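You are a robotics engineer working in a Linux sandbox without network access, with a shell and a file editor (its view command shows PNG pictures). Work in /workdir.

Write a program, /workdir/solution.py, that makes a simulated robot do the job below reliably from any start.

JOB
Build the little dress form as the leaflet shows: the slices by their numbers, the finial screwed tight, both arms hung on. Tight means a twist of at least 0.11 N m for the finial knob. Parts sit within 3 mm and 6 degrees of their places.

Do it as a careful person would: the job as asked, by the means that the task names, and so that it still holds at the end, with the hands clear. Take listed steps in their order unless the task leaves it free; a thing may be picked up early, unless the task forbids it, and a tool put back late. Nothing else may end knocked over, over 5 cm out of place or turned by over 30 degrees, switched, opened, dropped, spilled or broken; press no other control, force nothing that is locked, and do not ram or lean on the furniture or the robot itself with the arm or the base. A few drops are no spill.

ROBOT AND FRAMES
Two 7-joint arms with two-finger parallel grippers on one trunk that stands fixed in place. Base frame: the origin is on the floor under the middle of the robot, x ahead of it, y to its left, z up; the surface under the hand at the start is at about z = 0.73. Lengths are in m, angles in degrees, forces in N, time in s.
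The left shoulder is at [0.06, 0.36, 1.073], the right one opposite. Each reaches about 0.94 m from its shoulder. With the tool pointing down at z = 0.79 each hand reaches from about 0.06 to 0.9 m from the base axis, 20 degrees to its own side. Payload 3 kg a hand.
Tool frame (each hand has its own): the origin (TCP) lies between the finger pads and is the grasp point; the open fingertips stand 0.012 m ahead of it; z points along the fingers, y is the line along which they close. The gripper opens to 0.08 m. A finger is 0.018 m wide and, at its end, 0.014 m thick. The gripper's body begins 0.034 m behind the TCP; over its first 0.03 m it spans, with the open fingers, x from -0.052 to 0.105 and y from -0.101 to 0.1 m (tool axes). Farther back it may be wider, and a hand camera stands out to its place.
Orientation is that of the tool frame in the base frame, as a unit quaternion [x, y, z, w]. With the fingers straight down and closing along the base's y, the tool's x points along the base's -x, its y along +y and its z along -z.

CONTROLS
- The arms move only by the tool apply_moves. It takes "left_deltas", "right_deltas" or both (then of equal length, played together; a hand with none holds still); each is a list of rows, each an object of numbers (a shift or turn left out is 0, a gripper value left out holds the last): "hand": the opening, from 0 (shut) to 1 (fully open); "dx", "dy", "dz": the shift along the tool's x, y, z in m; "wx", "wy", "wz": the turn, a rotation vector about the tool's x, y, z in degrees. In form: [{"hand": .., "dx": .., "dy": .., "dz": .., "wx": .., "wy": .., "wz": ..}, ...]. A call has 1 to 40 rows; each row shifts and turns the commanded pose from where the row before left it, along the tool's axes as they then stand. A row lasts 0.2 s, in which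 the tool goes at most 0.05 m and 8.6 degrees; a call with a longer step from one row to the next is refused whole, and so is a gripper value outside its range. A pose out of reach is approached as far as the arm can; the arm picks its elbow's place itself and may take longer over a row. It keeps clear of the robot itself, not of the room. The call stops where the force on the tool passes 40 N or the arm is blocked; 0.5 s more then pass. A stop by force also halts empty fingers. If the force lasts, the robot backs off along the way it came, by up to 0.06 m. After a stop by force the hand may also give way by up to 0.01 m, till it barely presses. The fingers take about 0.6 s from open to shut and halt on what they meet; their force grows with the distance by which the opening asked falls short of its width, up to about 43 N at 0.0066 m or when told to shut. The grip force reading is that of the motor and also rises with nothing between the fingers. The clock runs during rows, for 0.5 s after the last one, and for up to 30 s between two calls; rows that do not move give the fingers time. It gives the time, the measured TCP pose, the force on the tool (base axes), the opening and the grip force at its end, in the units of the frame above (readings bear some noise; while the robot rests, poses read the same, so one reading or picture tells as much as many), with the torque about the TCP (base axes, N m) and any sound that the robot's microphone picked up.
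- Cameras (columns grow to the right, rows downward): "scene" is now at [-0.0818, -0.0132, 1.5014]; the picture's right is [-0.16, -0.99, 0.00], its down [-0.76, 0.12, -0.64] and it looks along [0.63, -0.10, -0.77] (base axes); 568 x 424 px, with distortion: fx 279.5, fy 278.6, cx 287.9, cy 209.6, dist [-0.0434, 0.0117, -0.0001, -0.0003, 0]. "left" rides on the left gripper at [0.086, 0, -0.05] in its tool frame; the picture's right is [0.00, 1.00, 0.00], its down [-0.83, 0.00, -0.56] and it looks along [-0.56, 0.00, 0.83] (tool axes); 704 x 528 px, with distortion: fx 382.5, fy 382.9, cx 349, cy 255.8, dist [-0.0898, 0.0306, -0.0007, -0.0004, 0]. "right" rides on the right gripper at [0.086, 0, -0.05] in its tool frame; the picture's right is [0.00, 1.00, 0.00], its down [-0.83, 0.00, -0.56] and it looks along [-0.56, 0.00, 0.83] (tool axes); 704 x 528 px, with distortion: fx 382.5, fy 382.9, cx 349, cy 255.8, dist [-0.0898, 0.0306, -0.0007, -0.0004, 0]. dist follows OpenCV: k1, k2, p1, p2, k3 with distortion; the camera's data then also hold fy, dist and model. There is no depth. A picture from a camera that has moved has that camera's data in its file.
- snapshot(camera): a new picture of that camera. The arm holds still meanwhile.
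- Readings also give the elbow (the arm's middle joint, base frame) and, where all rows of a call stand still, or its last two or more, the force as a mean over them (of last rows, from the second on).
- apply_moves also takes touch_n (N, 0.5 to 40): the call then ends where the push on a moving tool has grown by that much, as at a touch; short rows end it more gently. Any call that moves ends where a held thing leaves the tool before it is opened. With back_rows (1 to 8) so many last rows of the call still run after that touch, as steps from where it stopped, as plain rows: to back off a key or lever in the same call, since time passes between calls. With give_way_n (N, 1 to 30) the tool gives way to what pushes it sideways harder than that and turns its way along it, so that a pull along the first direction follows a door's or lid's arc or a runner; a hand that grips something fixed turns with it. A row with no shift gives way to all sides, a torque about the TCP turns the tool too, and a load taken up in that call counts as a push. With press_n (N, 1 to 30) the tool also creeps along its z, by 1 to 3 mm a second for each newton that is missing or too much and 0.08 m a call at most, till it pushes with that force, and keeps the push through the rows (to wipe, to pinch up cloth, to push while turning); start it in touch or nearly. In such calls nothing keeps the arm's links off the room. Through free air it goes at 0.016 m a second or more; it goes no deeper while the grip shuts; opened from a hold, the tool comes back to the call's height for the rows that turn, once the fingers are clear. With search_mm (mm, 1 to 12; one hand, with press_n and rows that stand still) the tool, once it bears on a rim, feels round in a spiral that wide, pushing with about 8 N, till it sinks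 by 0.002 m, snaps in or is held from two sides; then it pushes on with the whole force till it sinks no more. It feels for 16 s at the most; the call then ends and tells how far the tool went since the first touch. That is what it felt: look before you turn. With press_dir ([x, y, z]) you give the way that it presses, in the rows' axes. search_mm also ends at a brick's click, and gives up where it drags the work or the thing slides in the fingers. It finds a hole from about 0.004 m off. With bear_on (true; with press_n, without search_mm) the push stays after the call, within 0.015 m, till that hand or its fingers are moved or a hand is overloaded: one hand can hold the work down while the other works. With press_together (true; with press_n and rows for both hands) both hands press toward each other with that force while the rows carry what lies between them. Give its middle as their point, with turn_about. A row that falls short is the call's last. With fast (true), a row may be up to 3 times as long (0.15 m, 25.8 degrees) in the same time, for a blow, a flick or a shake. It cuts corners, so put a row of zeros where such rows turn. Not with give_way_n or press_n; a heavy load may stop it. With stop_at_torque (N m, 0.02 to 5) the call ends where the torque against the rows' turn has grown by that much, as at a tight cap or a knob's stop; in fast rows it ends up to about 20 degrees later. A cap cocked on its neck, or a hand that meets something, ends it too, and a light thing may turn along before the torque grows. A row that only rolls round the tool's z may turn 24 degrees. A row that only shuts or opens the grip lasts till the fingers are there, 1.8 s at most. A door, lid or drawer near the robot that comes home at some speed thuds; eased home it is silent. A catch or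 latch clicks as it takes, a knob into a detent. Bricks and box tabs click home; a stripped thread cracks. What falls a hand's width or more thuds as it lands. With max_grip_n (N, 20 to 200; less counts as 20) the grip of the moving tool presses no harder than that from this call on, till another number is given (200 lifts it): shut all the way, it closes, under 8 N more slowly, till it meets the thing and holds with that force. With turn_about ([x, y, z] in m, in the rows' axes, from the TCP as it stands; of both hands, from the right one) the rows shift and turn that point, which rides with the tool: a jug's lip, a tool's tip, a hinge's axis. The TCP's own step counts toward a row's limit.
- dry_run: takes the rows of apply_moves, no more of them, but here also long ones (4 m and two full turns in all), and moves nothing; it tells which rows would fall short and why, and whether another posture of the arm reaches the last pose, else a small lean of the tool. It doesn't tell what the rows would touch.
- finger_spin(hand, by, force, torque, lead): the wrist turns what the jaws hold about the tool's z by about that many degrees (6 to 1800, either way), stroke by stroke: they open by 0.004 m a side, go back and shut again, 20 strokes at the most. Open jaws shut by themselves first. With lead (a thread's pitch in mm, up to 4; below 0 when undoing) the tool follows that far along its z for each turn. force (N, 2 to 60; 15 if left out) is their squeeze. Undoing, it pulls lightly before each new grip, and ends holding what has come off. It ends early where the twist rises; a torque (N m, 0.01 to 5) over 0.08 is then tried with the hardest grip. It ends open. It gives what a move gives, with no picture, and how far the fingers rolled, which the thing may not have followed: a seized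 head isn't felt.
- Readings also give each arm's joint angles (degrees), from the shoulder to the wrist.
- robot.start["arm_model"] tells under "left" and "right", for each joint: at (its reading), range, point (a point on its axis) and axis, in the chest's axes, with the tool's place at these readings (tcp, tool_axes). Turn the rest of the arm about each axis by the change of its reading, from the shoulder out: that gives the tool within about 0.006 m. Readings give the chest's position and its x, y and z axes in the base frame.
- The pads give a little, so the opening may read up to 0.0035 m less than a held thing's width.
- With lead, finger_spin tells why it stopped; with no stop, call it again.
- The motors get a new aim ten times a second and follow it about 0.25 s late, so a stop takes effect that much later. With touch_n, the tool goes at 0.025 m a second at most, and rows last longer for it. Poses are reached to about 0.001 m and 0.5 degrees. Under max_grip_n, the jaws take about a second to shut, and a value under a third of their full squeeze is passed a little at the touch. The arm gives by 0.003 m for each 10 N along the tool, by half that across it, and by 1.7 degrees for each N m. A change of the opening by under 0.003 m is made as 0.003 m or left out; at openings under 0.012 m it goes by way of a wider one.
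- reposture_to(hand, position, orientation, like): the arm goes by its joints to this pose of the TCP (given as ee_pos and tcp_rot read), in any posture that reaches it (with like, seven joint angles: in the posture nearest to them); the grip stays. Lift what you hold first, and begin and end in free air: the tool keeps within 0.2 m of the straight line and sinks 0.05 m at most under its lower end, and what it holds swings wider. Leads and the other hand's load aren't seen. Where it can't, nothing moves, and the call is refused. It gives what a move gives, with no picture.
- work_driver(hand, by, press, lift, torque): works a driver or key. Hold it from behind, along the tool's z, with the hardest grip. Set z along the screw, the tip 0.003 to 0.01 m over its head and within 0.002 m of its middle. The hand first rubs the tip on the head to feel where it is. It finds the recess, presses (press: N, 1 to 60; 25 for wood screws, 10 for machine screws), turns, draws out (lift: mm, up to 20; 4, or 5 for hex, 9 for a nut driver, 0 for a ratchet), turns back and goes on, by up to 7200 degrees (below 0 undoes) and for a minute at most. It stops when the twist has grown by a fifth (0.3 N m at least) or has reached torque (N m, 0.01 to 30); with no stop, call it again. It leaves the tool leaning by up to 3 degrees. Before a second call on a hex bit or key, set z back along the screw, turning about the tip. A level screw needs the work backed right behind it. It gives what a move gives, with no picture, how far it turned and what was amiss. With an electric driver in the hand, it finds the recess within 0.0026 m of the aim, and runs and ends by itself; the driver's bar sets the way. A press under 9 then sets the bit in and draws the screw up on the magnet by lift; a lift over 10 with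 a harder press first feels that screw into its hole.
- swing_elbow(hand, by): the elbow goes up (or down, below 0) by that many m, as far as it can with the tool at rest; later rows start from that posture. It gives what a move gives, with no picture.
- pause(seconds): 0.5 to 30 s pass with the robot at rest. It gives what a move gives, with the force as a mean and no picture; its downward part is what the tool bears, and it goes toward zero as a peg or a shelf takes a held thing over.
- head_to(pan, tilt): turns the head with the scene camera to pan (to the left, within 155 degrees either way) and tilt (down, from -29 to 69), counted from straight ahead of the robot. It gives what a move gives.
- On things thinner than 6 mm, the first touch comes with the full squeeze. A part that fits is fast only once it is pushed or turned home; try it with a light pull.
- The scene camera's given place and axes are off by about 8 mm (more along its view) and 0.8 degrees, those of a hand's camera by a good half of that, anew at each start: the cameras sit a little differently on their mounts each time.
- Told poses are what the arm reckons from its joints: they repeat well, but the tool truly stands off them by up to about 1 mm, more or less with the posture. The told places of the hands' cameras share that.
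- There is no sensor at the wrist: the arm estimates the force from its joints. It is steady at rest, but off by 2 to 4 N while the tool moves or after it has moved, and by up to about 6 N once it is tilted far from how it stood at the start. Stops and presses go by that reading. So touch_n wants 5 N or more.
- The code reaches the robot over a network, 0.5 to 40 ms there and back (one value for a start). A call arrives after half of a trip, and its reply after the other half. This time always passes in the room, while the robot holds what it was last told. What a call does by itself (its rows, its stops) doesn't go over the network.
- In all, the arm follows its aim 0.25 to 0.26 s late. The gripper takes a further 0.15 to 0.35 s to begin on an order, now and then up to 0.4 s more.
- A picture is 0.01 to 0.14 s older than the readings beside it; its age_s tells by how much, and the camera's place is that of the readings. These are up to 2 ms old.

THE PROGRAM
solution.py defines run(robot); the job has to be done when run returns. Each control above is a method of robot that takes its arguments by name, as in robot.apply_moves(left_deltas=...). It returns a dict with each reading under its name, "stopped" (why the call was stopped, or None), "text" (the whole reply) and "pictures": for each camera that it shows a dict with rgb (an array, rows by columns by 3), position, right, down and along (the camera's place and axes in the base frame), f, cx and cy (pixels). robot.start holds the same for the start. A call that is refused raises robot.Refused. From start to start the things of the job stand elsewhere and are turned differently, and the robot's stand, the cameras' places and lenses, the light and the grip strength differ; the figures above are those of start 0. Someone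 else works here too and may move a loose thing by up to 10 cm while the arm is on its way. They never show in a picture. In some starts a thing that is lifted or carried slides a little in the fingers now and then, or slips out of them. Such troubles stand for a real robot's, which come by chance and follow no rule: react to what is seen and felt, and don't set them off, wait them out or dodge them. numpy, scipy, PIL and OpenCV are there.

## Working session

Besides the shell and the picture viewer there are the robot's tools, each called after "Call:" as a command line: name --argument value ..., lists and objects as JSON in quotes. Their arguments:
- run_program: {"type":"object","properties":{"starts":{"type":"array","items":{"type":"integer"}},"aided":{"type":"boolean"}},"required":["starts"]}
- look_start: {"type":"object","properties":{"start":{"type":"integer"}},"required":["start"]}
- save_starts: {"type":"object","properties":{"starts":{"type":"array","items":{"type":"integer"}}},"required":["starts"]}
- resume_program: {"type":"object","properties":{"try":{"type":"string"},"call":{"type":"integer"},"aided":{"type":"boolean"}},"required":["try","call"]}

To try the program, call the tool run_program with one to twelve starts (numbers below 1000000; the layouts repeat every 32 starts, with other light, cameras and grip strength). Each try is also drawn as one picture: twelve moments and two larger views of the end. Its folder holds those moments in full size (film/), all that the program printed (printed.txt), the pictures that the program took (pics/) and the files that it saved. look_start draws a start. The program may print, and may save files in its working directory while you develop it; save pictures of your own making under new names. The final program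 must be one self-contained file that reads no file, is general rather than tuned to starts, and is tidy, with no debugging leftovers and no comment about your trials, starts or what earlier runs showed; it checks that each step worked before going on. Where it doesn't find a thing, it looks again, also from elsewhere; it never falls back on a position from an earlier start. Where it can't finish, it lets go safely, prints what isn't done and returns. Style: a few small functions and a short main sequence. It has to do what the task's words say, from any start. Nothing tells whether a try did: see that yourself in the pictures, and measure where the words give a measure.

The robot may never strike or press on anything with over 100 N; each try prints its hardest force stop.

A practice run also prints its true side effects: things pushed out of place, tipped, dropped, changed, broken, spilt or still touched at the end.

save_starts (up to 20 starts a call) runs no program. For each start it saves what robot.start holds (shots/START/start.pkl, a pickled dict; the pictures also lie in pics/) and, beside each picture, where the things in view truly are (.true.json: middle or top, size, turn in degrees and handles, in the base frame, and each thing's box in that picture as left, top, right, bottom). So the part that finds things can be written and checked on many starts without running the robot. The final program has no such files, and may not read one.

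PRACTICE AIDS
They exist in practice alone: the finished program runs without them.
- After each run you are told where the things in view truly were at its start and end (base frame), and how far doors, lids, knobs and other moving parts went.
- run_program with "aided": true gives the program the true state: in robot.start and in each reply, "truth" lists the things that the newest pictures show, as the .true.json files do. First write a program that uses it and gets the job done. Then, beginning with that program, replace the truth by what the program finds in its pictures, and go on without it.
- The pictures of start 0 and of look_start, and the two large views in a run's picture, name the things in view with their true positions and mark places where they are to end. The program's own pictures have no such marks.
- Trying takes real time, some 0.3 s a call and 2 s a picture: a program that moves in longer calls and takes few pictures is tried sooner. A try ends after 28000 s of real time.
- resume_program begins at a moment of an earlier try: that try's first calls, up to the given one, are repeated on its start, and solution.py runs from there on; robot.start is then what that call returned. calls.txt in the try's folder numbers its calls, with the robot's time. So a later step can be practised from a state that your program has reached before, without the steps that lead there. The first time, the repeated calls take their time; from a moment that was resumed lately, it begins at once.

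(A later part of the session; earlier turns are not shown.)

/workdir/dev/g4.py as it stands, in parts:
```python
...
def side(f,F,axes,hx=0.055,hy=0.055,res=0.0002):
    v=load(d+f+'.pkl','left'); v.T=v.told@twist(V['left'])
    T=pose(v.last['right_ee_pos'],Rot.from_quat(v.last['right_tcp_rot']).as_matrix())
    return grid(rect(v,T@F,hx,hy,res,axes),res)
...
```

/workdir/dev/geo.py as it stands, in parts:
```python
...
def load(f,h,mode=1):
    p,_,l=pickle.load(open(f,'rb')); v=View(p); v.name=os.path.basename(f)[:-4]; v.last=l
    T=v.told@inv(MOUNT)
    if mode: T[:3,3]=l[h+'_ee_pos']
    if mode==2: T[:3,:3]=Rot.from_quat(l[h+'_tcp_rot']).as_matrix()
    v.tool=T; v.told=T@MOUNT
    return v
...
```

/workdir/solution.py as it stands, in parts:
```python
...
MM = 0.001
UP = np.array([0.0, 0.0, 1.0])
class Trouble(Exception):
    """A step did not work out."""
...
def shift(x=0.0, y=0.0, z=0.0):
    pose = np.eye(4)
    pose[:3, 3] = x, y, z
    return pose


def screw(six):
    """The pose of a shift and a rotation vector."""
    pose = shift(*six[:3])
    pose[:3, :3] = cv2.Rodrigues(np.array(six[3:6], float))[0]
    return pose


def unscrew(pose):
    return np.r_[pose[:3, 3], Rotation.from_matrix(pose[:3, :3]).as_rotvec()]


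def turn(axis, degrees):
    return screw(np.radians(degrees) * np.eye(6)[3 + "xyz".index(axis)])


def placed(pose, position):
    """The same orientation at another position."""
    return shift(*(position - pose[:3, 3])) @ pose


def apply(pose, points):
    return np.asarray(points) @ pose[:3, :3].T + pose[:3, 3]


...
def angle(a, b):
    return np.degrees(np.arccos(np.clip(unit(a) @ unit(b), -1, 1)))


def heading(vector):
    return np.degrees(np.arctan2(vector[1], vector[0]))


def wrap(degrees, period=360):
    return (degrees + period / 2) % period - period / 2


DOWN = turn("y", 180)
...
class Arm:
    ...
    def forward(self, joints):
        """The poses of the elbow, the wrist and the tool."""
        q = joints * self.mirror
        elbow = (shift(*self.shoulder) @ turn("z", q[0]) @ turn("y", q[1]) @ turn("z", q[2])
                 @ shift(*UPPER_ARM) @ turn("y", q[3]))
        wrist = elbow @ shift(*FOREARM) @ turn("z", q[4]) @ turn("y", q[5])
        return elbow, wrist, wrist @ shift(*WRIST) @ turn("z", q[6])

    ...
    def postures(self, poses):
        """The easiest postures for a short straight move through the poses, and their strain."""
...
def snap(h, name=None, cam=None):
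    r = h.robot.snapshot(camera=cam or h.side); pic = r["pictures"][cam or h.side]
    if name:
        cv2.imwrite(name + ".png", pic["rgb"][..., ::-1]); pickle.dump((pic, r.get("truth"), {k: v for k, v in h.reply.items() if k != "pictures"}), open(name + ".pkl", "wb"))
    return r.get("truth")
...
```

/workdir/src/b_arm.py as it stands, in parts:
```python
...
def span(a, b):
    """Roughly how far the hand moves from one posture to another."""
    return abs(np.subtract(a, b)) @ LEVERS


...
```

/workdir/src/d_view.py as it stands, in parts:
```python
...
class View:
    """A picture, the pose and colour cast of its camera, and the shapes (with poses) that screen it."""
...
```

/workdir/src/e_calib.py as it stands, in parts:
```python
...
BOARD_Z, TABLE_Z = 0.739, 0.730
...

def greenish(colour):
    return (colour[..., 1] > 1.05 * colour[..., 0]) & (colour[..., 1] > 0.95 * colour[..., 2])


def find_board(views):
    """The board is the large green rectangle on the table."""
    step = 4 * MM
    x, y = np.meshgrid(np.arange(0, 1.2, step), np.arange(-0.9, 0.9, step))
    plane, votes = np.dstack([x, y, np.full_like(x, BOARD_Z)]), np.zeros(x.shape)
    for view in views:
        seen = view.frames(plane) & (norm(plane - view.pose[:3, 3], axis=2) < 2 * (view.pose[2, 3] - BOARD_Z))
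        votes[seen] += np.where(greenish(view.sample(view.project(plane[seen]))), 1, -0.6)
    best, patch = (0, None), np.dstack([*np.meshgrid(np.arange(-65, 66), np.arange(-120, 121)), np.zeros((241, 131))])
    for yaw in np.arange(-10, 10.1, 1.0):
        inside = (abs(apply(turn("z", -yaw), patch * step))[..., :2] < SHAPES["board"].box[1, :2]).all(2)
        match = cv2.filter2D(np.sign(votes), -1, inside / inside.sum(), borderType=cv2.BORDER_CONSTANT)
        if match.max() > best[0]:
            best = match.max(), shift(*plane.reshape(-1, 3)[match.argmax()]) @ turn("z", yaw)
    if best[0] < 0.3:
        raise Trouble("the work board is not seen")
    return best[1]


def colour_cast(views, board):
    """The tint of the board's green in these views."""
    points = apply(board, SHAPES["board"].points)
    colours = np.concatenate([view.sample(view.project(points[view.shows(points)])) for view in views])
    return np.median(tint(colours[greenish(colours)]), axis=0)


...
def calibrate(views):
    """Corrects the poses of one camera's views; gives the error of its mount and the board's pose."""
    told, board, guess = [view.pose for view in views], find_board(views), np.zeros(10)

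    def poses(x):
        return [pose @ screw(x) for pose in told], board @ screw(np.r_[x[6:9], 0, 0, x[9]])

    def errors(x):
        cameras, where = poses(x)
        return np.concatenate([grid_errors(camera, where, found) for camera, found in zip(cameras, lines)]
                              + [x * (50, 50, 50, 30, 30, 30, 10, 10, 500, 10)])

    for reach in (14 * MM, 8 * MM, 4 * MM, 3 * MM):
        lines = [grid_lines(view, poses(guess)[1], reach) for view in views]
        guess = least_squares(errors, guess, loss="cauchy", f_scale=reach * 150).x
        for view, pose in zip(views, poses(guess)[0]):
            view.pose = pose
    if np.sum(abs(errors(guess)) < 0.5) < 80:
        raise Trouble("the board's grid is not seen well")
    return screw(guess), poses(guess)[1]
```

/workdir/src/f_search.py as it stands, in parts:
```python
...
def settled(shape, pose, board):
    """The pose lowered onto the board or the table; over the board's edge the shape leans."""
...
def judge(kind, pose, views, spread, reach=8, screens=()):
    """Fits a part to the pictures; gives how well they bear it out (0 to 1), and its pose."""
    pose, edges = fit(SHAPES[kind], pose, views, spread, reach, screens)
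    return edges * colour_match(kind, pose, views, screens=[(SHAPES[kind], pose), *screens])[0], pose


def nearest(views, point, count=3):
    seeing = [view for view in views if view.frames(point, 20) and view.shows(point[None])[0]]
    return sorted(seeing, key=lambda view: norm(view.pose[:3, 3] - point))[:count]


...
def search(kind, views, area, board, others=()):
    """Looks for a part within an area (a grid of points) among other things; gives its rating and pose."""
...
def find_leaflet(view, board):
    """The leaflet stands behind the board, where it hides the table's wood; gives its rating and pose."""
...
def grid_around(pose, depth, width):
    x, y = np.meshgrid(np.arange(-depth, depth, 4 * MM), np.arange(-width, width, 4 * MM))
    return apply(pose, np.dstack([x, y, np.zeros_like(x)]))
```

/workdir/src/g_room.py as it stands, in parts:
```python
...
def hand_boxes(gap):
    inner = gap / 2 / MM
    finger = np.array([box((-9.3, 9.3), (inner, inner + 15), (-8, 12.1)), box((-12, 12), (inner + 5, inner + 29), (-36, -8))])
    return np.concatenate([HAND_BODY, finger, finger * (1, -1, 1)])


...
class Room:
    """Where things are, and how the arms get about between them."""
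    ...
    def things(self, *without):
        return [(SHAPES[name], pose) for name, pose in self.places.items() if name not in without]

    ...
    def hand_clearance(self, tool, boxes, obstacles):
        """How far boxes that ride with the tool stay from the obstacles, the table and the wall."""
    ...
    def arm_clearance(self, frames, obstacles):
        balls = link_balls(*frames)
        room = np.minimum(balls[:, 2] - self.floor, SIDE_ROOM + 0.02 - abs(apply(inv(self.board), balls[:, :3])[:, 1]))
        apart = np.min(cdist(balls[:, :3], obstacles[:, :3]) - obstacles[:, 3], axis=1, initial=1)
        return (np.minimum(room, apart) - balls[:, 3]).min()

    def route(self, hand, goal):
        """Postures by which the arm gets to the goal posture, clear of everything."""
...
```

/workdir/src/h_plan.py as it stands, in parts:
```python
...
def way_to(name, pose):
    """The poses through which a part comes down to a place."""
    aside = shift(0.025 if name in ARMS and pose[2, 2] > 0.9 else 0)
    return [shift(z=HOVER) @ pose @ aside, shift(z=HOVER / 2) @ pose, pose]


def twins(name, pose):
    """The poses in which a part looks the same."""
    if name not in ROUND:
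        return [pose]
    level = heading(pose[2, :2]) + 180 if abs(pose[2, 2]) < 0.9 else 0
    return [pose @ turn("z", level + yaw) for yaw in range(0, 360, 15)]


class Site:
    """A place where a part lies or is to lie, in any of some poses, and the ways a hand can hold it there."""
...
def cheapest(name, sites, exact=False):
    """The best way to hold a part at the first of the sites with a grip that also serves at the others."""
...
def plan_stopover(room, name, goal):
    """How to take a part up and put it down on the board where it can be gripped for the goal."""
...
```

```bash
cd /workdir/src; cat > b_hand.py <<'E'


# ---------------------------------------------------------------- the hands

MOUNT = shift(0.086, 0, -0.05) @ turn("y", -34.2) @ turn("z", 90)


def told_pose(picture):
    pose = shift(*picture["position"])
    pose[:3, :3] = Rotation.from_matrix(np.c_[picture["right"], picture["down"], picture["along"]]).as_matrix()
    return pose


def glide(poses, step):
    """The poses of straight moves from each pose to the next, one for each row."""
    rows = []
    for start, goal in zip(poses, poses[1:]):
        way, spin = goal[:3, 3] - start[:3, 3], unscrew(inv(start) @ goal)[3:]
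        count = int(np.ceil(max(norm(way) / step, np.degrees(norm(spin)) / 6, 1e-3)))
        rows += [shift(*share * way) @ start @ screw(np.r_[0, 0, 0, share * spin])
                 for share in np.arange(1, count + 1) / count]
    return rows


def rows_through(poses):
    steps = [unscrew(inv(a) @ b) for a, b in zip(poses, poses[1:])]
    return [dict(zip(("dx", "dy", "dz", "wx", "wy", "wz"),
                     np.r_[step[:3], np.degrees(step[3:])].tolist())) for step in steps]


class Hand(Arm):
    """One arm with its gripper and camera; load is the part it holds, and hold that part's pose in the tool frame."""

    def __init__(self, robot, side):
        super().__init__(1 if side == "left" else -1)
        self.robot, self.side = robot, side
        self.mount, self.cast, self.board = MOUNT, None, None
        self.load, self.hold, self.grip = None, None, None
        self.read(robot.start)
        self.aim = self.pose

    def read(self, reply):
        self.reply, self.stopped = reply, reply["stopped"]
        self.pose = shift(*reply[self.side + "_ee_pos"])
        self.pose[:3, :3] = Rotation.from_quat(reply[self.side + "_tcp_rot"]).as_matrix()
        self.joints = np.array(reply[self.side + "_joint angles"])
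        self.gap = reply[self.side + "_finger_gap"]

    def play(self, rows, **options):
        self.read(self.robot.apply_moves(**{self.side + "_deltas": rows}, **options))

    def move(self, *goals, step=0.02, rest=1, **options):
        """Goes straight through the poses and stands still for some rows; True if nothing stopped it."""
        poses = [self.aim] + glide([self.aim, *goals], step)
        self.play(rows_through(poses + poses[-1:] * rest), **options)
        self.aim = self.pose if self.stopped or "press_n" in options else poses[-1]
        return not self.stopped

    def assume(self, joints):
        """Goes to a posture by the joints."""
        self.aim = self.forward(joints)[2]
        quaternion = Rotation.from_matrix(self.aim[:3, :3]).as_quat()
        self.read(self.robot.reposture_to(hand=self.side, position=self.aim[:3, 3].tolist(),
                                          orientation=quaternion.tolist(), like=joints.tolist()))
        if self.stopped or span(self.joints, joints) > 0.08:
            self.aim = self.pose
            raise Trouble("the %s arm did not get to its posture" % self.side)

    def fingers(self, gap, **options):
        self.play([{"hand": float(np.clip(gap / 0.08, 0, 1))}], **options)

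    def look(self):
        self.read(self.robot.pause(seconds=0.5))
        picture = self.robot.snapshot(camera=self.side)["pictures"][self.side]
        self.pose = placed(told_pose(picture) @ inv(MOUNT), self.pose[:3, 3])
        fingers = [(FINGER, self.pose @ turn("z", yaw) @ shift(y=self.gap / 2)) for yaw in (0, 180)]
        return View(picture, self.pose @ self.mount, self.cast, fingers)
E
python3 - <<'E'
p='/workdir/src/e_calib.py'; s=open(p).read()
a=s.index('MOUNT = '); b=s.index('def greenish')
s=s[:a]+'\n\n'+s[b:]
open(p,'w').write(s)
E
cat > i_look.py <<'E'


# ---------------------------------------------------------------- getting about and looking

RACK = shift(0.1, -0.355) @ turn("z", 90)
HOLDERS = {"disc": shift(-0.115, 0, 0.0085), **{arm: RACK @ turn("z", 180 * i) @ shift(0.037, 0, 0.095) for i, arm in enumerate(ARMS)}}
# For the left hand: a point of the board, and the camera's distance, yaw and pitch.
OUTLOOKS = (((0, 0.33), 0.36, 0, 65), ((0, 0.08), 0.36, -10, 65), ((-0.05, 0.12), 0.29, -80, 48),
            ((-0.1, 0.2), 0.27, 0, 88), ((-0.07, 0.3), 0.29, 80, 52))
SEEN = 0.3


def travel(room, hand, joints):
    """Takes the arm to a posture by a free way."""
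    for goal in room.route(hand, joints):
        for via in np.linspace(hand.joints, goal, int(abs(goal - hand.joints)[:6].max() / 55) + 2)[1:]:
            hand.assume(via)


def park(room, hand):
    if span(hand.joints, hand.rest) > 0.05:
        travel(room, hand, hand.rest)


def approach(room, hand, joints):
    park(room, room.hands[hand is room.hands[0]])
    travel(room, hand, joints)


def outlook(room, hand, point, distance, yaw, pitch):
    """A posture, if there is a safe one, in which the hand's camera looks at the point."""
    tool = turn("z", yaw) @ turn("y", pitch - 55.8) @ DOWN
    tool = placed(tool @ MOUNT, point) @ shift(z=-distance) @ inv(MOUNT)
    joints, obstacles = hand.postures([tool])[0], room.obstacles(without=[hand.load])
    if joints is not None and min(room.hand_clearance(tool, hand_boxes(0.08), obstacles),
                                  room.arm_clearance(hand.forward(joints[0]), obstacles)) > 0.02:
        return joints[0]


def look_from(room, hand, point, distance, yaw, pitch):
    """Pictures of a point (one or none), from that side or one near it."""
    for further, aside in itertools.product((0, 0.06), (0, 20, -20, 45, -45)):
        joints = outlook(room, hand, point, distance + further, yaw + aside, pitch)
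        if joints is not None:
            approach(room, hand, joints)
            return [hand.look()]
    return []


def look_over_board(room, hand, aside=0):
    hand.fingers(0.08)
    return [view for (x, y), distance, yaw, pitch in OUTLOOKS
            for view in look_from(room, hand, apply(room.board, (x, y * hand.sign, 0)), distance, yaw * hand.sign + aside, pitch)]


def look_over_room(room, robot):
    """Finds the board and the leaflet with the head's camera."""
    for pan, tilt in ((0, 48), (-12, 42), (12, 55)):
        robot.head_to(pan=pan, tilt=tilt)
        picture = robot.snapshot(camera="scene")["pictures"]["scene"]
        view = View(picture, told_pose(picture))
        board = find_board([view])
        if board is not None:
            room.board = fit(SHAPES["board"], board, [view], (20, 20, 1, 0.1, 0.1, 2))[0]
            view.cast = colour_cast([view], room.board)
            rating, room.places["leaflet"] = find_leaflet(view, room.board)
            if rating > 0.5:
                return
    raise Trouble("the board and the leaflet are not seen")


def survey(room, robot):
    """Sets the hands' cameras right by the board's grid, and finds everything on the table."""
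    for hand in room.hands:
        park(room, hand)
    look_over_room(room, robot)
    room.floor, views, told = BOARD_Z + 0.11, [], room.board
    for hand in room.hands:
        own = look_over_board(room, hand)
        error, hand.board = calibrate(own)
        hand.mount, hand.cast = MOUNT @ error, colour_cast(own, hand.board)
        for view in own:
            view.cast = hand.cast
        views += own
    left, right = (hand.board for hand in room.hands)
    room.floor, room.board = BOARD_Z, left @ screw(unscrew(inv(left) @ right) / 2)
    room.places.update(leaflet=room.board @ inv(told) @ room.places["leaflet"], rack=room.board @ RACK)
    for name, holder in HOLDERS.items():
        room.places[name] = room.board @ holder
    missing = [name for name in ("stand", *SEATS) if not spot(room, name, views, room.board)]
    for name in missing:
        hunt(room, name)


def spot(room, name, views, board, within=None):
    """Notes where the pictures show a part: at its last place, else near that or anywhere on the table."""
    shape, last, others = SHAPES[name], room.places.get(name), room.things(name)
    rating, pose = 0, None
    if last is not None:
        rating, pose = judge(name, last, nearest(views, apply(last, shape.middle)), (3, 3, 1, 2, 2, 5), 10, others)
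    if rating < SEEN:
        area = grid_around(placed(board, np.r_[last[:2, 3], board[2, 3]]), within, within) if within else grid_around(board @ shift(0.06), 0.3, 0.6)
        rating, pose = search(name, views, area, board, others)
    if rating >= SEEN:
        room.places[name] = pose
    return rating >= SEEN


def hunt(room, name):
    """Looks for a part from more and more places."""
    if name in room.places:
        point = np.r_[room.places[name][:2, 3], BOARD_Z]
        hand = min(room.hands, key=lambda hand: norm(point - hand.shoulder))
        hand.fingers(0.08)
        views = [view for aside in (-50, 50) for view in look_from(room, hand, point, 0.28, heading(point - hand.shoulder) + aside, 65)]
        if spot(room, name, views, hand.board, 0.2):
            return
        del room.places[name]
    for aside in (30, -30):
        if spot(room, name, [view for hand in room.hands for view in look_over_board(room, hand, aside)], room.board):
            return
    raise Trouble("the %s is not found" % name)
E
python3 - <<'E'
p='/workdir/src/e_calib.py'; s=open(p).read()
s=s.replace('''    if best[0] < 0.3:
        raise Trouble("the work board is not seen")
    return best[1]
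''','''    return best[1]
''').replace("best, patch = (0, None)","best, patch = (0.3, None)")
s=s.replace('''    told, board, guess = [view.pose for view in views], find_board(views), np.zeros(10)
''','''    told, board, guess = [view.pose for view in views], find_board(views), np.zeros(10)
    if board is None:
        raise Trouble("the work board is not seen")
''')
open(p,'w').write(s)
E
cat > j_carry.py <<'E'


# ---------------------------------------------------------------- taking parts up and putting them down

def check_hold(hand, view):
    """Sees how the part sits in the fingers now."""
    rating, pose = judge(hand.load, hand.pose @ hand.hold, [view], (2, 2, 2, 4, 4, 4), 14)
    if rating < 0.15:
        raise Trouble("the %s is not in the fingers" % hand.load)
    hand.hold = inv(hand.pose) @ pose


def take(room, name, reach):
    """Grips a part and lifts it; False if it turns out to lie elsewhere."""
    hand, grip = reach.hand, reach.grip
    hand.fingers(0.08)
    approach(room, hand, reach.joints)
    if not spot(room, name, [hand.look()], hand.board, 0.06):
        hunt(room, name)
        return False
    reach = Site(room, name, twins(name, room.places[name])).reach(hand, grip)
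    if not reach or span(reach.joints, hand.joints) > 0.08:
        return False
    way = [pose @ grip.pose for pose in way_to(name, reach.pose)]
    hand.fingers(grip.width + PLAY)
    hand.move(way[0])
    if not hand.move(*way[1:], rest=2, touch_n=8):
        hand.move(*way[1::-1])
        raise Trouble("the fingers met something on their way to the " + name)
    hand.fingers(0, max_grip_n=30)
    hand.load, hand.hold, hand.grip = name, inv(hand.pose) @ reach.pose, grip
    hand.move(*way[1::-1])
    check_hold(hand, hand.look())
    return True


def release(room, hand, way):
    """Lets go of the part where it is, and draws back along the way."""
    room.places[hand.load], hand.load = hand.pose @ hand.hold, None
    hand.fingers(hand.grip.width + PLAY)
    hand.move(*way, step=0.01)
    hand.fingers(0.08)


def put_down(room, reach):
    """Sets the part on the board."""
    hand, name = reach.hand, reach.hand.load
    approach(room, hand, reach.joints)
    check_hold(hand, hand.look())
    way = [pose @ reach.grip.pose for pose in way_to(name, reach.pose)]
    drop = apply(way[-1] @ hand.hold, SHAPES[name].corners)[:, 2].min() - hand.board[2, 3]
    hand.move(way[1], shift(z=-drop - MM) @ way[2], touch_n=6)
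    release(room, hand, way[1::-1])
    room.places[name] = settled(SHAPES[name], room.places[name], hand.board)


def fetch(room, name, goals):
    """Takes a part up with a grip that can bring it to one of the goals; gives the hand."""
    for _ in range(6):
        goal = Site(room, name, goals)
        direct = cheapest(name, [Site(room, name, twins(name, room.places[name])), goal], True)
        first, second = direct or plan_stopover(room, name, goal)
        if take(room, name, first):
            if direct:
                return first.hand
            put_down(room, second)
    raise Trouble("the %s could not be taken up" % name)
E
cd ../dev; cat > z_dev.py <<'E'


# ================================================================ dev wrapper
import pickle, os, time, sys, json, traceback
np.set_printoptions(suppress=True, precision=2, linewidth=220)
LOG = open("log.txt", "w"); NOW = dict(n=0, truth={}, room=None, t=0)
def log(*a): print("[%d]" % NOW["n"], *a, file=LOG, flush=True)
def six(a, b, m=np.zeros(3)): return np.r_[(apply(a, m) - apply(b, m)) * 1e3, np.degrees(unscrew(a @ inv(b))[3:])].round(2)
KEY = {'neck': 'form neck', 'disc': 'neck disc', 'stand': 'dress form stand', 'first arm': 'form arm', 'second arm': 'form arm', 'leaflet': 'dress form leaflet'}
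def tdiff(name, pose):
    c = [t for t in NOW["truth"].get("last", []) if t["name"].startswith(KEY.get(name, name))]
    if not c or pose is None: return ""
    m = apply(pose, SHAPES[name].middle); t = min(c, key=lambda t: norm(m - t["centre"]))
    return "T %s yaw %.1f tilt %.1f/%s" % (((m - t["centre"]) * 1e3).round(1), wrap(heading(pose[:3, 0]) - t["yaw"]), angle(pose[:3, 2], UP), t["tilt"])
class Proxy:
    def __init__(s, r): s.r, s.start, s.Refused = r, r.start, r.Refused
    def __getattr__(s, k):
        def f(**kw):
            NOW["n"] += 1
            try: r = getattr(s.r, k)(**kw)
            except s.r.Refused as e: log("REFUSED", k, str(e)[:300]); raise
            if k == "snapshot": NOW["truth"]["last"] = r.get("truth") or []; NOW["pic"] = r["pictures"][kw["camera"]]
            NOW["t"] = r.get("time", NOW["t"])
            x = [l[:260] for l in r["text"].split("\n") if l and not l.startswith(("right_", "left_", "chest", "head", "time", "stops so", "left joints", "right joints"))]
            if x and k != "snapshot": log("  ", k, " | ".join(x))
            return r
        return f
def wrapf(name, after=None, before=None, cls=None):
    f = getattr(cls, name) if cls else globals()[name]
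    def g(*a, **k):
        if before: before(*a, **k)
        r = f(*a, **k)
        if after: after(r, *a, **k)
        return r
    setattr(cls, name, g) if cls else globals().__setitem__(name, g)
def F(h): return "F%s M%s gap %.1f/%.0f" % (np.array(h.reply[h.side + "_ft_force"]), np.array(h.reply[h.side + "_wrist_torque"]), h.gap * 1e3, h.reply[h.side + "_grip_force"])
wrapf("move", lambda r, h, *g, **k: log("  move", h.side[0], {a: b for a, b in k.items() if a not in ("step", "rest")}, "err", six(h.pose, g[-1] if g else h.aim), F(h)), cls=Hand)
wrapf("fingers", lambda r, h, gap, **k: log("  fingers %.0f" % (gap * 1e3), k, F(h)) if gap < .079 else None, cls=Hand)
wrapf("travel", lambda r, room, h, q: log("  travel", h.side[0], q.round(), "dq %.1f" % abs(h.joints - q).max(), "t %.0f" % NOW["t"]))
def state(room): return dict(places=dict(room.places), board=room.board, floor=room.floor, extra={k: v for k, v in room.__dict__.items() if k not in ("places", "board", "floor", "hands", "robot")},
    hands=[{k: v for k, v in h.__dict__.items() if k not in ("robot", "reply")} for h in room.hands])
def save_view(v, h):
    os.makedirs("v", exist_ok=True); p = dict(NOW["pic"]); p["rgb"] = cv2.imencode(".png", p["rgb"])[1]
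    pickle.dump(dict(pic=p, pose=v.pose, cast=v.cast, side=h.side, tool=h.pose, gap=h.gap, state=plain(state(NOW["room"])), truth=NOW["truth"]["last"]), open("v/%d.pkl" % NOW["n"], "wb"))
def plain(s):
    for h in s["hands"]: h["grip"] = h["grip"] and tuple(h["grip"])
    return s
wrapf("look", lambda v, h: save_view(v, h), cls=Hand)
DEPTH = [0]
def _s(*a, **k): DEPTH[0] += 1
def _e(r, kind, *a, **k): DEPTH[0] -= 1; log("  search", kind, "%.2f" % r[0], tdiff(kind, r[1]))
wrapf("search", _e, _s)
wrapf("judge", lambda r, kind, pose, *a, **k: DEPTH[0] or log("  judge", kind, "%.2f" % r[0], six(r[1], pose, SHAPES[kind].middle), tdiff(kind, r[1])))
def gd(r): return "%s w%.0f tilt %.0f cost %.2f" % (r.hand.side, r.grip.width * 1e3, np.degrees(np.arcsin((r.pose @ r.grip.pose)[2, 0])), r.cost + r.grip.cost)
wrapf("take", None, lambda room, name, r: log("TAKE", name, gd(r)))
wrapf("put_down", None, lambda room, r: log("PUT", r.pose[:3, 3], gd(r)))
wrapf("hunt", None, lambda room, name: log("HUNT", name))
wrapf("check_hold", lambda r, h, *v: log("  hold", (unscrew(h.hold @ h.grip.pose) * [1e3, 1e3, 1e3, 57.3, 57.3, 57.3]).round(2)))
def mark(tag):
    log("MARK", tag); pickle.dump(plain(state(NOW["room"])), open("state_%d.pkl" % NOW["n"], "wb"))
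def restore(room, path):
    s = pickle.load(open(path, "rb")); room.places, room.board, room.floor = s["places"], s["board"], s["floor"]; room.__dict__.update(s["extra"])
    for h, d in zip(room.hands, s["hands"]): h.__dict__.update(d); h.grip = h.grip and Grip(*h.grip)
    NOW["n"] = int(path.split("_")[-1][:-4])
def start(robot, path=None):
    robot = Proxy(robot); room = NOW["room"] = Room([Hand(robot, "left"), Hand(robot, "right")])
    if path: restore(room, path)
    return robot, room
E
cat > e1.py <<'E'

def run(robot):
    robot, room = start(robot)
    survey(room, robot); mark("surveyed")
    below = "stand"
    for k, name in enumerate(SLICES):
        seat = lambda: room.places[below] @ inv(SEATS.get(below, UPRIGHT)) @ SEATS[name]
        hand = fetch(room, name, [seat()])
        r = Site(room, name, [seat()]).reach(hand, hand.grip)
        approach(room, hand, r.joints); mark("over " + name)
        for dx in (-0.04, 0):
            hand.move(shift(z=HOVER) @ seat() @ inv(hand.hold) @ shift(dx))
            view = hand.look(); check_hold(hand, view)
            rating, room.places[below] = judge(below, room.places[below], [view], (2, 2, 0.3, 0.3, 0.3, 2), 10, [(SHAPES[name], hand.pose @ hand.hold)])
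        tool = seat() @ inv(hand.hold)
        hand.move(shift(z=0.012) @ tool, rest=2)
        hand.move(shift(z=-0.003) @ tool, step=0.002, touch_n=7)
        log("height", (hand.pose - tool)[2, 3] * 1e3)
        if (hand.pose - tool)[2, 3] > 0.002:
            hand.move(rest=4, press_n=10, search_mm=3); log("height", (hand.pose - tool)[2, 3] * 1e3)
        release(room, hand, [shift(z=HOVER) @ tool])
        room.places[name] = seat()
        rating, room.places[name] = judge(name, seat(), [hand.look()], (2, 2, 2, 2, 2, 2), 10)
        mark("done " + name); below = name
    for hand in room.hands: park(room, hand)
E
cat > mk.sh <<'E'
#!/bin/bash
# usage: mk.sh [devfiles...]   -> /workdir/solution.py
cd /workdir/dev; cat ../src/[a-y]_*.py "$@" > /workdir/solution.py
python3 -m py_compile /workdir/solution.py
E
./mk.sh z_dev.py e1.py; python3 -c "import core"
```

```text
(no output)
```

Call:
run_program --starts '[0]' --aided true

```text
start 0: the program crashed; ended at 17 s after 13 calls; force stops 0; side effects: none; picture: runs/012_start0/film.png
truly, at the start (base frame, m): dress form stand middle [0.596, -0.096, 0.78], turned 40.0 degrees; hem slice middle [0.623, -0.276, 0.753], turned -39.0 degrees; hip slice middle [0.463, 0.282, 0.753], turned 21.0 degrees; belly slice middle [0.55, -0.446, 0.753], turned 95.0 degrees; waist slice middle [0.712, 0.051, 0.753], turned 111.0 degrees; midriff slice middle [0.505, -0.322, 0.753], turned -78.0 degrees; rib slice middle [0.697, 0.18, 0.753], turned 104.0 degrees; bust slice middle [0.554, 0.1, 0.753], turned 158.0 degrees; shoulder slice middle [0.434, -0.504, 0.754], turned 157.0 degrees; form neck middle [0.442, -0.236, 0.759], turned 100.0 degrees; neck disc middle [0.46, -0.11, 0.749],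 turned -90.0 degrees; form arm middle [0.675, -0.515, 0.797], turned -90.0 degrees; form arm middle [0.675, -0.415, 0.797], turned 90.0 degrees; finial knob middle [0.382, -0.011, 0.741], turned -176.0 degrees; dress form leaflet middle [0.895, -0.084, 0.863], turned -88.0 degrees; green work board middle [0.575, -0.11, 0.782], turned -90.0 degrees
truly, at the end (base frame, m): dress form stand middle [0.596, -0.096, 0.78], turned 40.0 degrees; hem slice middle [0.623, -0.276, 0.753], turned -39.0 degrees; hip slice middle [0.463, 0.282, 0.753], turned 21.0 degrees; belly slice middle [0.55, -0.446, 0.753], turned 95.0 degrees; waist slice middle [0.712, 0.051, 0.753], turned 111.0 degrees; midriff slice middle [0.505, -0.322, 0.753], turned -78.0 degrees; rib slice middle [0.697, 0.18, 0.753], turned 104.0 degrees; bust slice middle [0.554, 0.1, 0.753], turned 158.0 degrees; shoulder slice middle [0.434, -0.504, 0.754], turned 157.0 degrees; form neck middle [0.442, -0.236, 0.759], turned 100.0 degrees; neck disc middle [0.46, -0.11, 0.749], turned -90.0 degrees; form arm middle [0.675, -0.515, 0.797], turned -90.0 degrees; form arm middle [0.675, -0.415, 0.797], turned 90.0 degrees; finial knob middle [0.382, -0.011, 0.741], turned -176.0 degrees; green work board middle [0.575, -0.11, 0.782], turned -90.0 degrees; dress form leaflet middle [0.895, -0.084, 0.863], turned -88.0 degrees
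Traceback (most recent call last):
  File "solution.py", line 1229, in run
    survey(room, robot); mark("surveyed")
    ~~~~~~^^^^^^^^^^^^^
  File "solution.py", line 1047, in survey
    own = look_over_board(room, hand)
  File "solution.py", line 1021, in look_over_board
    for view in look_from(room, hand, apply(room.board, (x, y * hand.sign, 0)), distance, yaw * hand.sign + aside, pitch)]
                ~~~~~~~~~^^^^^^^^^^^^^^^^^^^^^^^^^^^^^^^^^^^^^^^^^^^^^^^^^^^^^^^^^^^^^^^^^^^^^^^^^^^^^^^^^^^^^^^^^^^^^^^^
  File "solution.py", line 1013, in look_from
    approach(room, hand, joints)
    ~~~~~~~~^^^^^^^^^^^^^^^^^^^^
  File "solution.py", line 995, in approach
    travel(room, hand, joints)
    ~~~~~~^^^^^^^^^^^^^^^^^^^^
  File "solution.py", line 1189, in g
    r = f(*a, **k)
  File "solution.py", line 985, in travel
    hand.assume(via)
    ~~~~~~~~~~~^^^^^
  File "solution.py", line 216, in assume
    raise Trouble("the %s arm did not get to its posture" % self.side)
<run_path>.Trouble: the left arm did not get to its posture
```

```bash
cd /workdir; ls; ls src dev; wc -l src/*; cat dev/mk.sh; ls runs | tail -5
```

```text
__pycache__
dev
pics
runs
shots
solution.py
src
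start0
dev:
cal.pkl
calib0.py
cam0.py
col.pkl
core.py
e1.py
e_mech.py
e_survey.py
e_t.py
g2.py
g3.py
g4.py
geo.pkl
geo.py
lib0.py
m.png
m2.png
mk.sh
mont.py
o1.txt
o2.txt
refine.py
t1.py
t10.py
t11.py
t12.py
t13.py
t14.py
t15.py
t16.py
t17.py
t2.py
t3.py
t4.py
t5.py
t6.py
t7.py
t8.py
t9.py
truth.py
x_common.py
z_dev.py

src:
a_geom.py
b_arm.py
b_hand.py
c_shape.py
d_view.py
e_calib.py
f_search.py
g_room.py
h_plan.py
i_look.py
j_carry.py
   71 src/a_geom.py
   78 src/b_arm.py
   77 src/b_hand.py
  127 src/c_shape.py
  131 src/d_view.py
   83 src/e_calib.py
  134 src/f_search.py
  110 src/g_room.py
  157 src/h_plan.py
  122 src/i_look.py
   67 src/j_carry.py
 1157 total
#!/bin/bash
# usage: mk.sh [devfiles...]   -> /workdir/solution.py
cd /workdir/dev; cat ../src/[a-y]_*.py "$@" > /workdir/solution.py
python3 -m py_compile /workdir/solution.py
008_start1
009_start1
010_start1
011_start1
012_start0
```

```bash
cd /workdir; cat src/a_geom.py src/b_arm.py src/b_hand.py
```

```text
import copy
import functools
import itertools
from collections import namedtuple

import cv2
import numpy as np
from numpy.linalg import inv, norm
from scipy.ndimage import gaussian_filter1d, maximum_filter1d
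from scipy.optimize import least_squares
from scipy.spatial import ConvexHull
from scipy.spatial.distance import cdist
from scipy.spatial.transform import Rotation

MM = 0.001
UP = np.array([0.0, 0.0, 1.0])


class Trouble(Exception):
    """A step did not work out."""


# ---------------------------------------------------------------- poses (4 x 4 matrices)

def shift(x=0.0, y=0.0, z=0.0):
    pose = np.eye(4)
    pose[:3, 3] = x, y, z
    return pose


def screw(six):
    """The pose of a shift and a rotation vector."""
    pose = shift(*six[:3])
    pose[:3, :3] = cv2.Rodrigues(np.array(six[3:6], float))[0]
    return pose


def unscrew(pose):
    return np.r_[pose[:3, 3], Rotation.from_matrix(pose[:3, :3]).as_rotvec()]


def turn(axis, degrees):
    return screw(np.radians(degrees) * np.eye(6)[3 + "xyz".index(axis)])


def placed(pose, position):
    """The same orientation at another position."""
    return shift(*(position - pose[:3, 3])) @ pose


def apply(pose, points):
    return np.asarray(points) @ pose[:3, :3].T + pose[:3, 3]


def unit(vectors):
    return vectors / np.maximum(norm(vectors, axis=-1, keepdims=True), 1e-12)


def angle(a, b):
    return np.degrees(np.arccos(np.clip(unit(a) @ unit(b), -1, 1)))


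def heading(vector):
    return np.degrees(np.arctan2(vector[1], vector[0]))


def wrap(degrees, period=360):
    return (degrees + period / 2) % period - period / 2


DOWN = turn("y", 180)


# ---------------------------------------------------------------- the arms' kinematics

JOINT_RANGE = np.array([[-164, -99, -164, 6, -164, -33, -209], [164, 99, 164, 174, 164, 179, 119]])
JOINT_MARGIN = np.array([10, 8, 10, 3, 10, 8, 9])
LEVERS = np.radians([0.6, 0.6, 0.4, 0.45, 0.2, 0.2, 0.1])
UPPER_ARM, FOREARM, WRIST = (0.0825, 0, 0.316), (-0.0825, 0, 0.384), (-0.088, 0, 0.207)


def span(a, b):
    """Roughly how far the hand moves from one posture to another."""
    return abs(np.subtract(a, b)) @ LEVERS


class Arm:
    """Joint angles (degrees, as they read) and poses of one arm."""

    def __init__(self, sign):
        self.sign = sign
        self.shoulder = np.array([0.06, 0.36 * sign, 1.073])
        self.mirror = np.array([-sign, 1, -sign, 1, -sign, 1, -sign])
        self.rest = self.postures([shift(0.38, 0.38 * sign, 1.25) @ DOWN])[0][0]

    def forward(self, joints):
        """The poses of the elbow, the wrist and the tool."""
        q = joints * self.mirror
        elbow = (shift(*self.shoulder) @ turn("z", q[0]) @ turn("y", q[1]) @ turn("z", q[2])
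                 @ shift(*UPPER_ARM) @ turn("y", q[3]))
        wrist = elbow @ shift(*FOREARM) @ turn("z", q[4]) @ turn("y", q[5])
        return elbow, wrist, wrist @ shift(*WRIST) @ turn("z", q[6])

    def solutions(self, pose, rolls):
        """All postures that reach the pose with these last joint angles; NaN where there is none."""
        def about(axis, angles):
            return Rotation.from_rotvec(np.outer(np.nan_to_num(angles), np.eye(3)[axis]))

        q7 = np.tile(np.radians(rolls), 2)
        wrist = Rotation.from_matrix(pose[:3, :3]) * about(2, -q7)
        line = wrist.inv().apply(pose[:3, 3] - self.shoulder) - WRIST
        upper, fore = norm(UPPER_ARM), norm(FOREARM)
        with np.errstate(all="ignore"):
            bend = np.arccos(((line ** 2).sum(1) - upper ** 2 - fore ** 2) / (2 * upper * fore))
            q4 = bend + np.arctan2(UPPER_ARM[0], UPPER_ARM[2]) - np.arctan2(FOREARM[0], FOREARM[2])
            reach = about(1, -q4).apply(UPPER_ARM) + FOREARM
            q5 = np.arcsin(-line[:, 1] / reach[:, 0])
        q5[len(rolls):] = np.pi - q5[len(rolls):]
        q6 = np.arctan2(reach[:, 0] * np.cos(q5), reach[:, 2]) - np.arctan2(line[:, 0], line[:, 2])
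        m = (wrist * about(1, -q6) * about(2, -q5) * about(1, -q4)).as_matrix()
        q = np.degrees(np.c_[np.arctan2(m[:, 1, 2], m[:, 0, 2]), np.arccos(np.clip(m[:, 2, 2], -1, 1)),
                             np.arctan2(m[:, 2, 1], -m[:, 2, 0]), q4, q5, q6, q7])
        q = np.array([q, q * [1, -1, 1, 1, 1, 1, 1] + [180, 0, 180, 0, 0, 0, 0]]) * self.mirror
        return wrap(q - JOINT_RANGE.mean(0)) + JOINT_RANGE.mean(0)

    def postures(self, poses):
        """The easiest postures for a short straight move through the poses, and their strain."""
        outward = (poses[0][:3, 3] - self.shoulder) @ poses[0][:3, :3]
        rolls = 180 - heading(outward) + np.arange(-180, 180, 3)
        q = np.array([self.solutions(pose, rolls) for pose in poses])
        swapped = abs(q[:, ::-1] - q[0]).sum(3) < abs(q - q[0]).sum(3)
        q = np.where(swapped[..., None], q[:, ::-1], q).reshape(len(poses), -1, 7)
        room = np.minimum(q - JOINT_RANGE[0], JOINT_RANGE[1] - q) - JOINT_MARGIN
        with np.errstate(invalid="ignore"):
            fine = (room > 0).all((0, 2)) & (q[..., 3] > 40).all(0) & (np.ptp(q, axis=0) < 50).all(1)
        strain = (abs(q[..., [2, 4]]).sum(2) / 100 + np.exp(-room.clip(0) / 8).sum(2)).max(0)
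        best = np.argmin(np.where(fine, strain, np.inf))
        return (q[:, best], strain[best]) if fine[best] else (None, np.inf)

    def raised(self, joints, sprinkled):
        """Postures like this one that have the tool higher up, so many of them chosen by lot."""
        found = [joints - np.eye(7)[1] * by for by in (15, 30, 50)]
        found += list(np.random.default_rng(0).normal(found[1], 15, (sprinkled, 7)))
        tool = self.forward(joints)[2]
        outward = unit((tool[:3, 3] - self.shoulder) * (1, 1, 0))
        for up, out in itertools.product((0.06, 0.12, 0.2, 0.3), (0, -0.4, 0.3)):
            q = self.solutions(shift(*up * (UP + out * outward)) @ tool, (joints * self.mirror)[6:]).reshape(-1, 7)
            found += list(q[(abs(q - joints) < 60).all(1)])
        return [q for q in found if (np.minimum(q - JOINT_RANGE[0], JOINT_RANGE[1] - q) > JOINT_MARGIN / 2).all()]


# ---------------------------------------------------------------- the hands

MOUNT = shift(0.086, 0, -0.05) @ turn("y", -34.2) @ turn("z", 90)


def told_pose(picture):
    pose = shift(*picture["position"])
    pose[:3, :3] = Rotation.from_matrix(np.c_[picture["right"], picture["down"], picture["along"]]).as_matrix()
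    return pose


def glide(poses, step):
    """The poses of straight moves from each pose to the next, one for each row."""
    rows = []
    for start, goal in zip(poses, poses[1:]):
        way, spin = goal[:3, 3] - start[:3, 3], unscrew(inv(start) @ goal)[3:]
        count = int(np.ceil(max(norm(way) / step, np.degrees(norm(spin)) / 6, 1e-3)))
        rows += [shift(*share * way) @ start @ screw(np.r_[0, 0, 0, share * spin])
                 for share in np.arange(1, count + 1) / count]
    return rows


def rows_through(poses):
    steps = [unscrew(inv(a) @ b) for a, b in zip(poses, poses[1:])]
    return [dict(zip(("dx", "dy", "dz", "wx", "wy", "wz"),
                     np.r_[step[:3], np.degrees(step[3:])].tolist())) for step in steps]


class Hand(Arm):
    """One arm with its gripper and camera; load is the part it holds, and hold that part's pose in the tool frame."""

    def __init__(self, robot, side):
        super().__init__(1 if side == "left" else -1)
        self.robot, self.side = robot, side
        self.mount, self.cast, self.board = MOUNT, None, None
        self.load, self.hold, self.grip = None, None, None
        self.read(robot.start)
        self.aim = self.pose

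    def read(self, reply):
        self.reply, self.stopped = reply, reply["stopped"]
        self.pose = shift(*reply[self.side + "_ee_pos"])
        self.pose[:3, :3] = Rotation.from_quat(reply[self.side + "_tcp_rot"]).as_matrix()
        self.joints = np.array(reply[self.side + "_joint angles"])
        self.gap = reply[self.side + "_finger_gap"]

    def play(self, rows, **options):
        self.read(self.robot.apply_moves(**{self.side + "_deltas": rows}, **options))

    def move(self, *goals, step=0.02, rest=1, **options):
        """Goes straight through the poses and stands still for some rows; True if nothing stopped it."""
        poses = [self.aim] + glide([self.aim, *goals], step)
        self.play(rows_through(poses + poses[-1:] * rest), **options)
        self.aim = self.pose if self.stopped or "press_n" in options else poses[-1]
        return not self.stopped

    def assume(self, joints):
        """Goes to a posture by the joints."""
        self.aim = self.forward(joints)[2]
        quaternion = Rotation.from_matrix(self.aim[:3, :3]).as_quat()
        self.read(self.robot.reposture_to(hand=self.side, position=self.aim[:3, 3].tolist(),
                                          orientation=quaternion.tolist(), like=joints.tolist()))
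        if self.stopped or span(self.joints, joints) > 0.08:
            self.aim = self.pose
            raise Trouble("the %s arm did not get to its posture" % self.side)

    def fingers(self, gap, **options):
        self.play([{"hand": float(np.clip(gap / 0.08, 0, 1))}], **options)

    def look(self):
        self.read(self.robot.pause(seconds=0.5))
        picture = self.robot.snapshot(camera=self.side)["pictures"][self.side]
        self.pose = placed(told_pose(picture) @ inv(MOUNT), self.pose[:3, 3])
        fingers = [(FINGER, self.pose @ turn("z", yaw) @ shift(y=self.gap / 2)) for yaw in (0, 180)]
        return View(picture, self.pose @ self.mount, self.cast, fingers)
```

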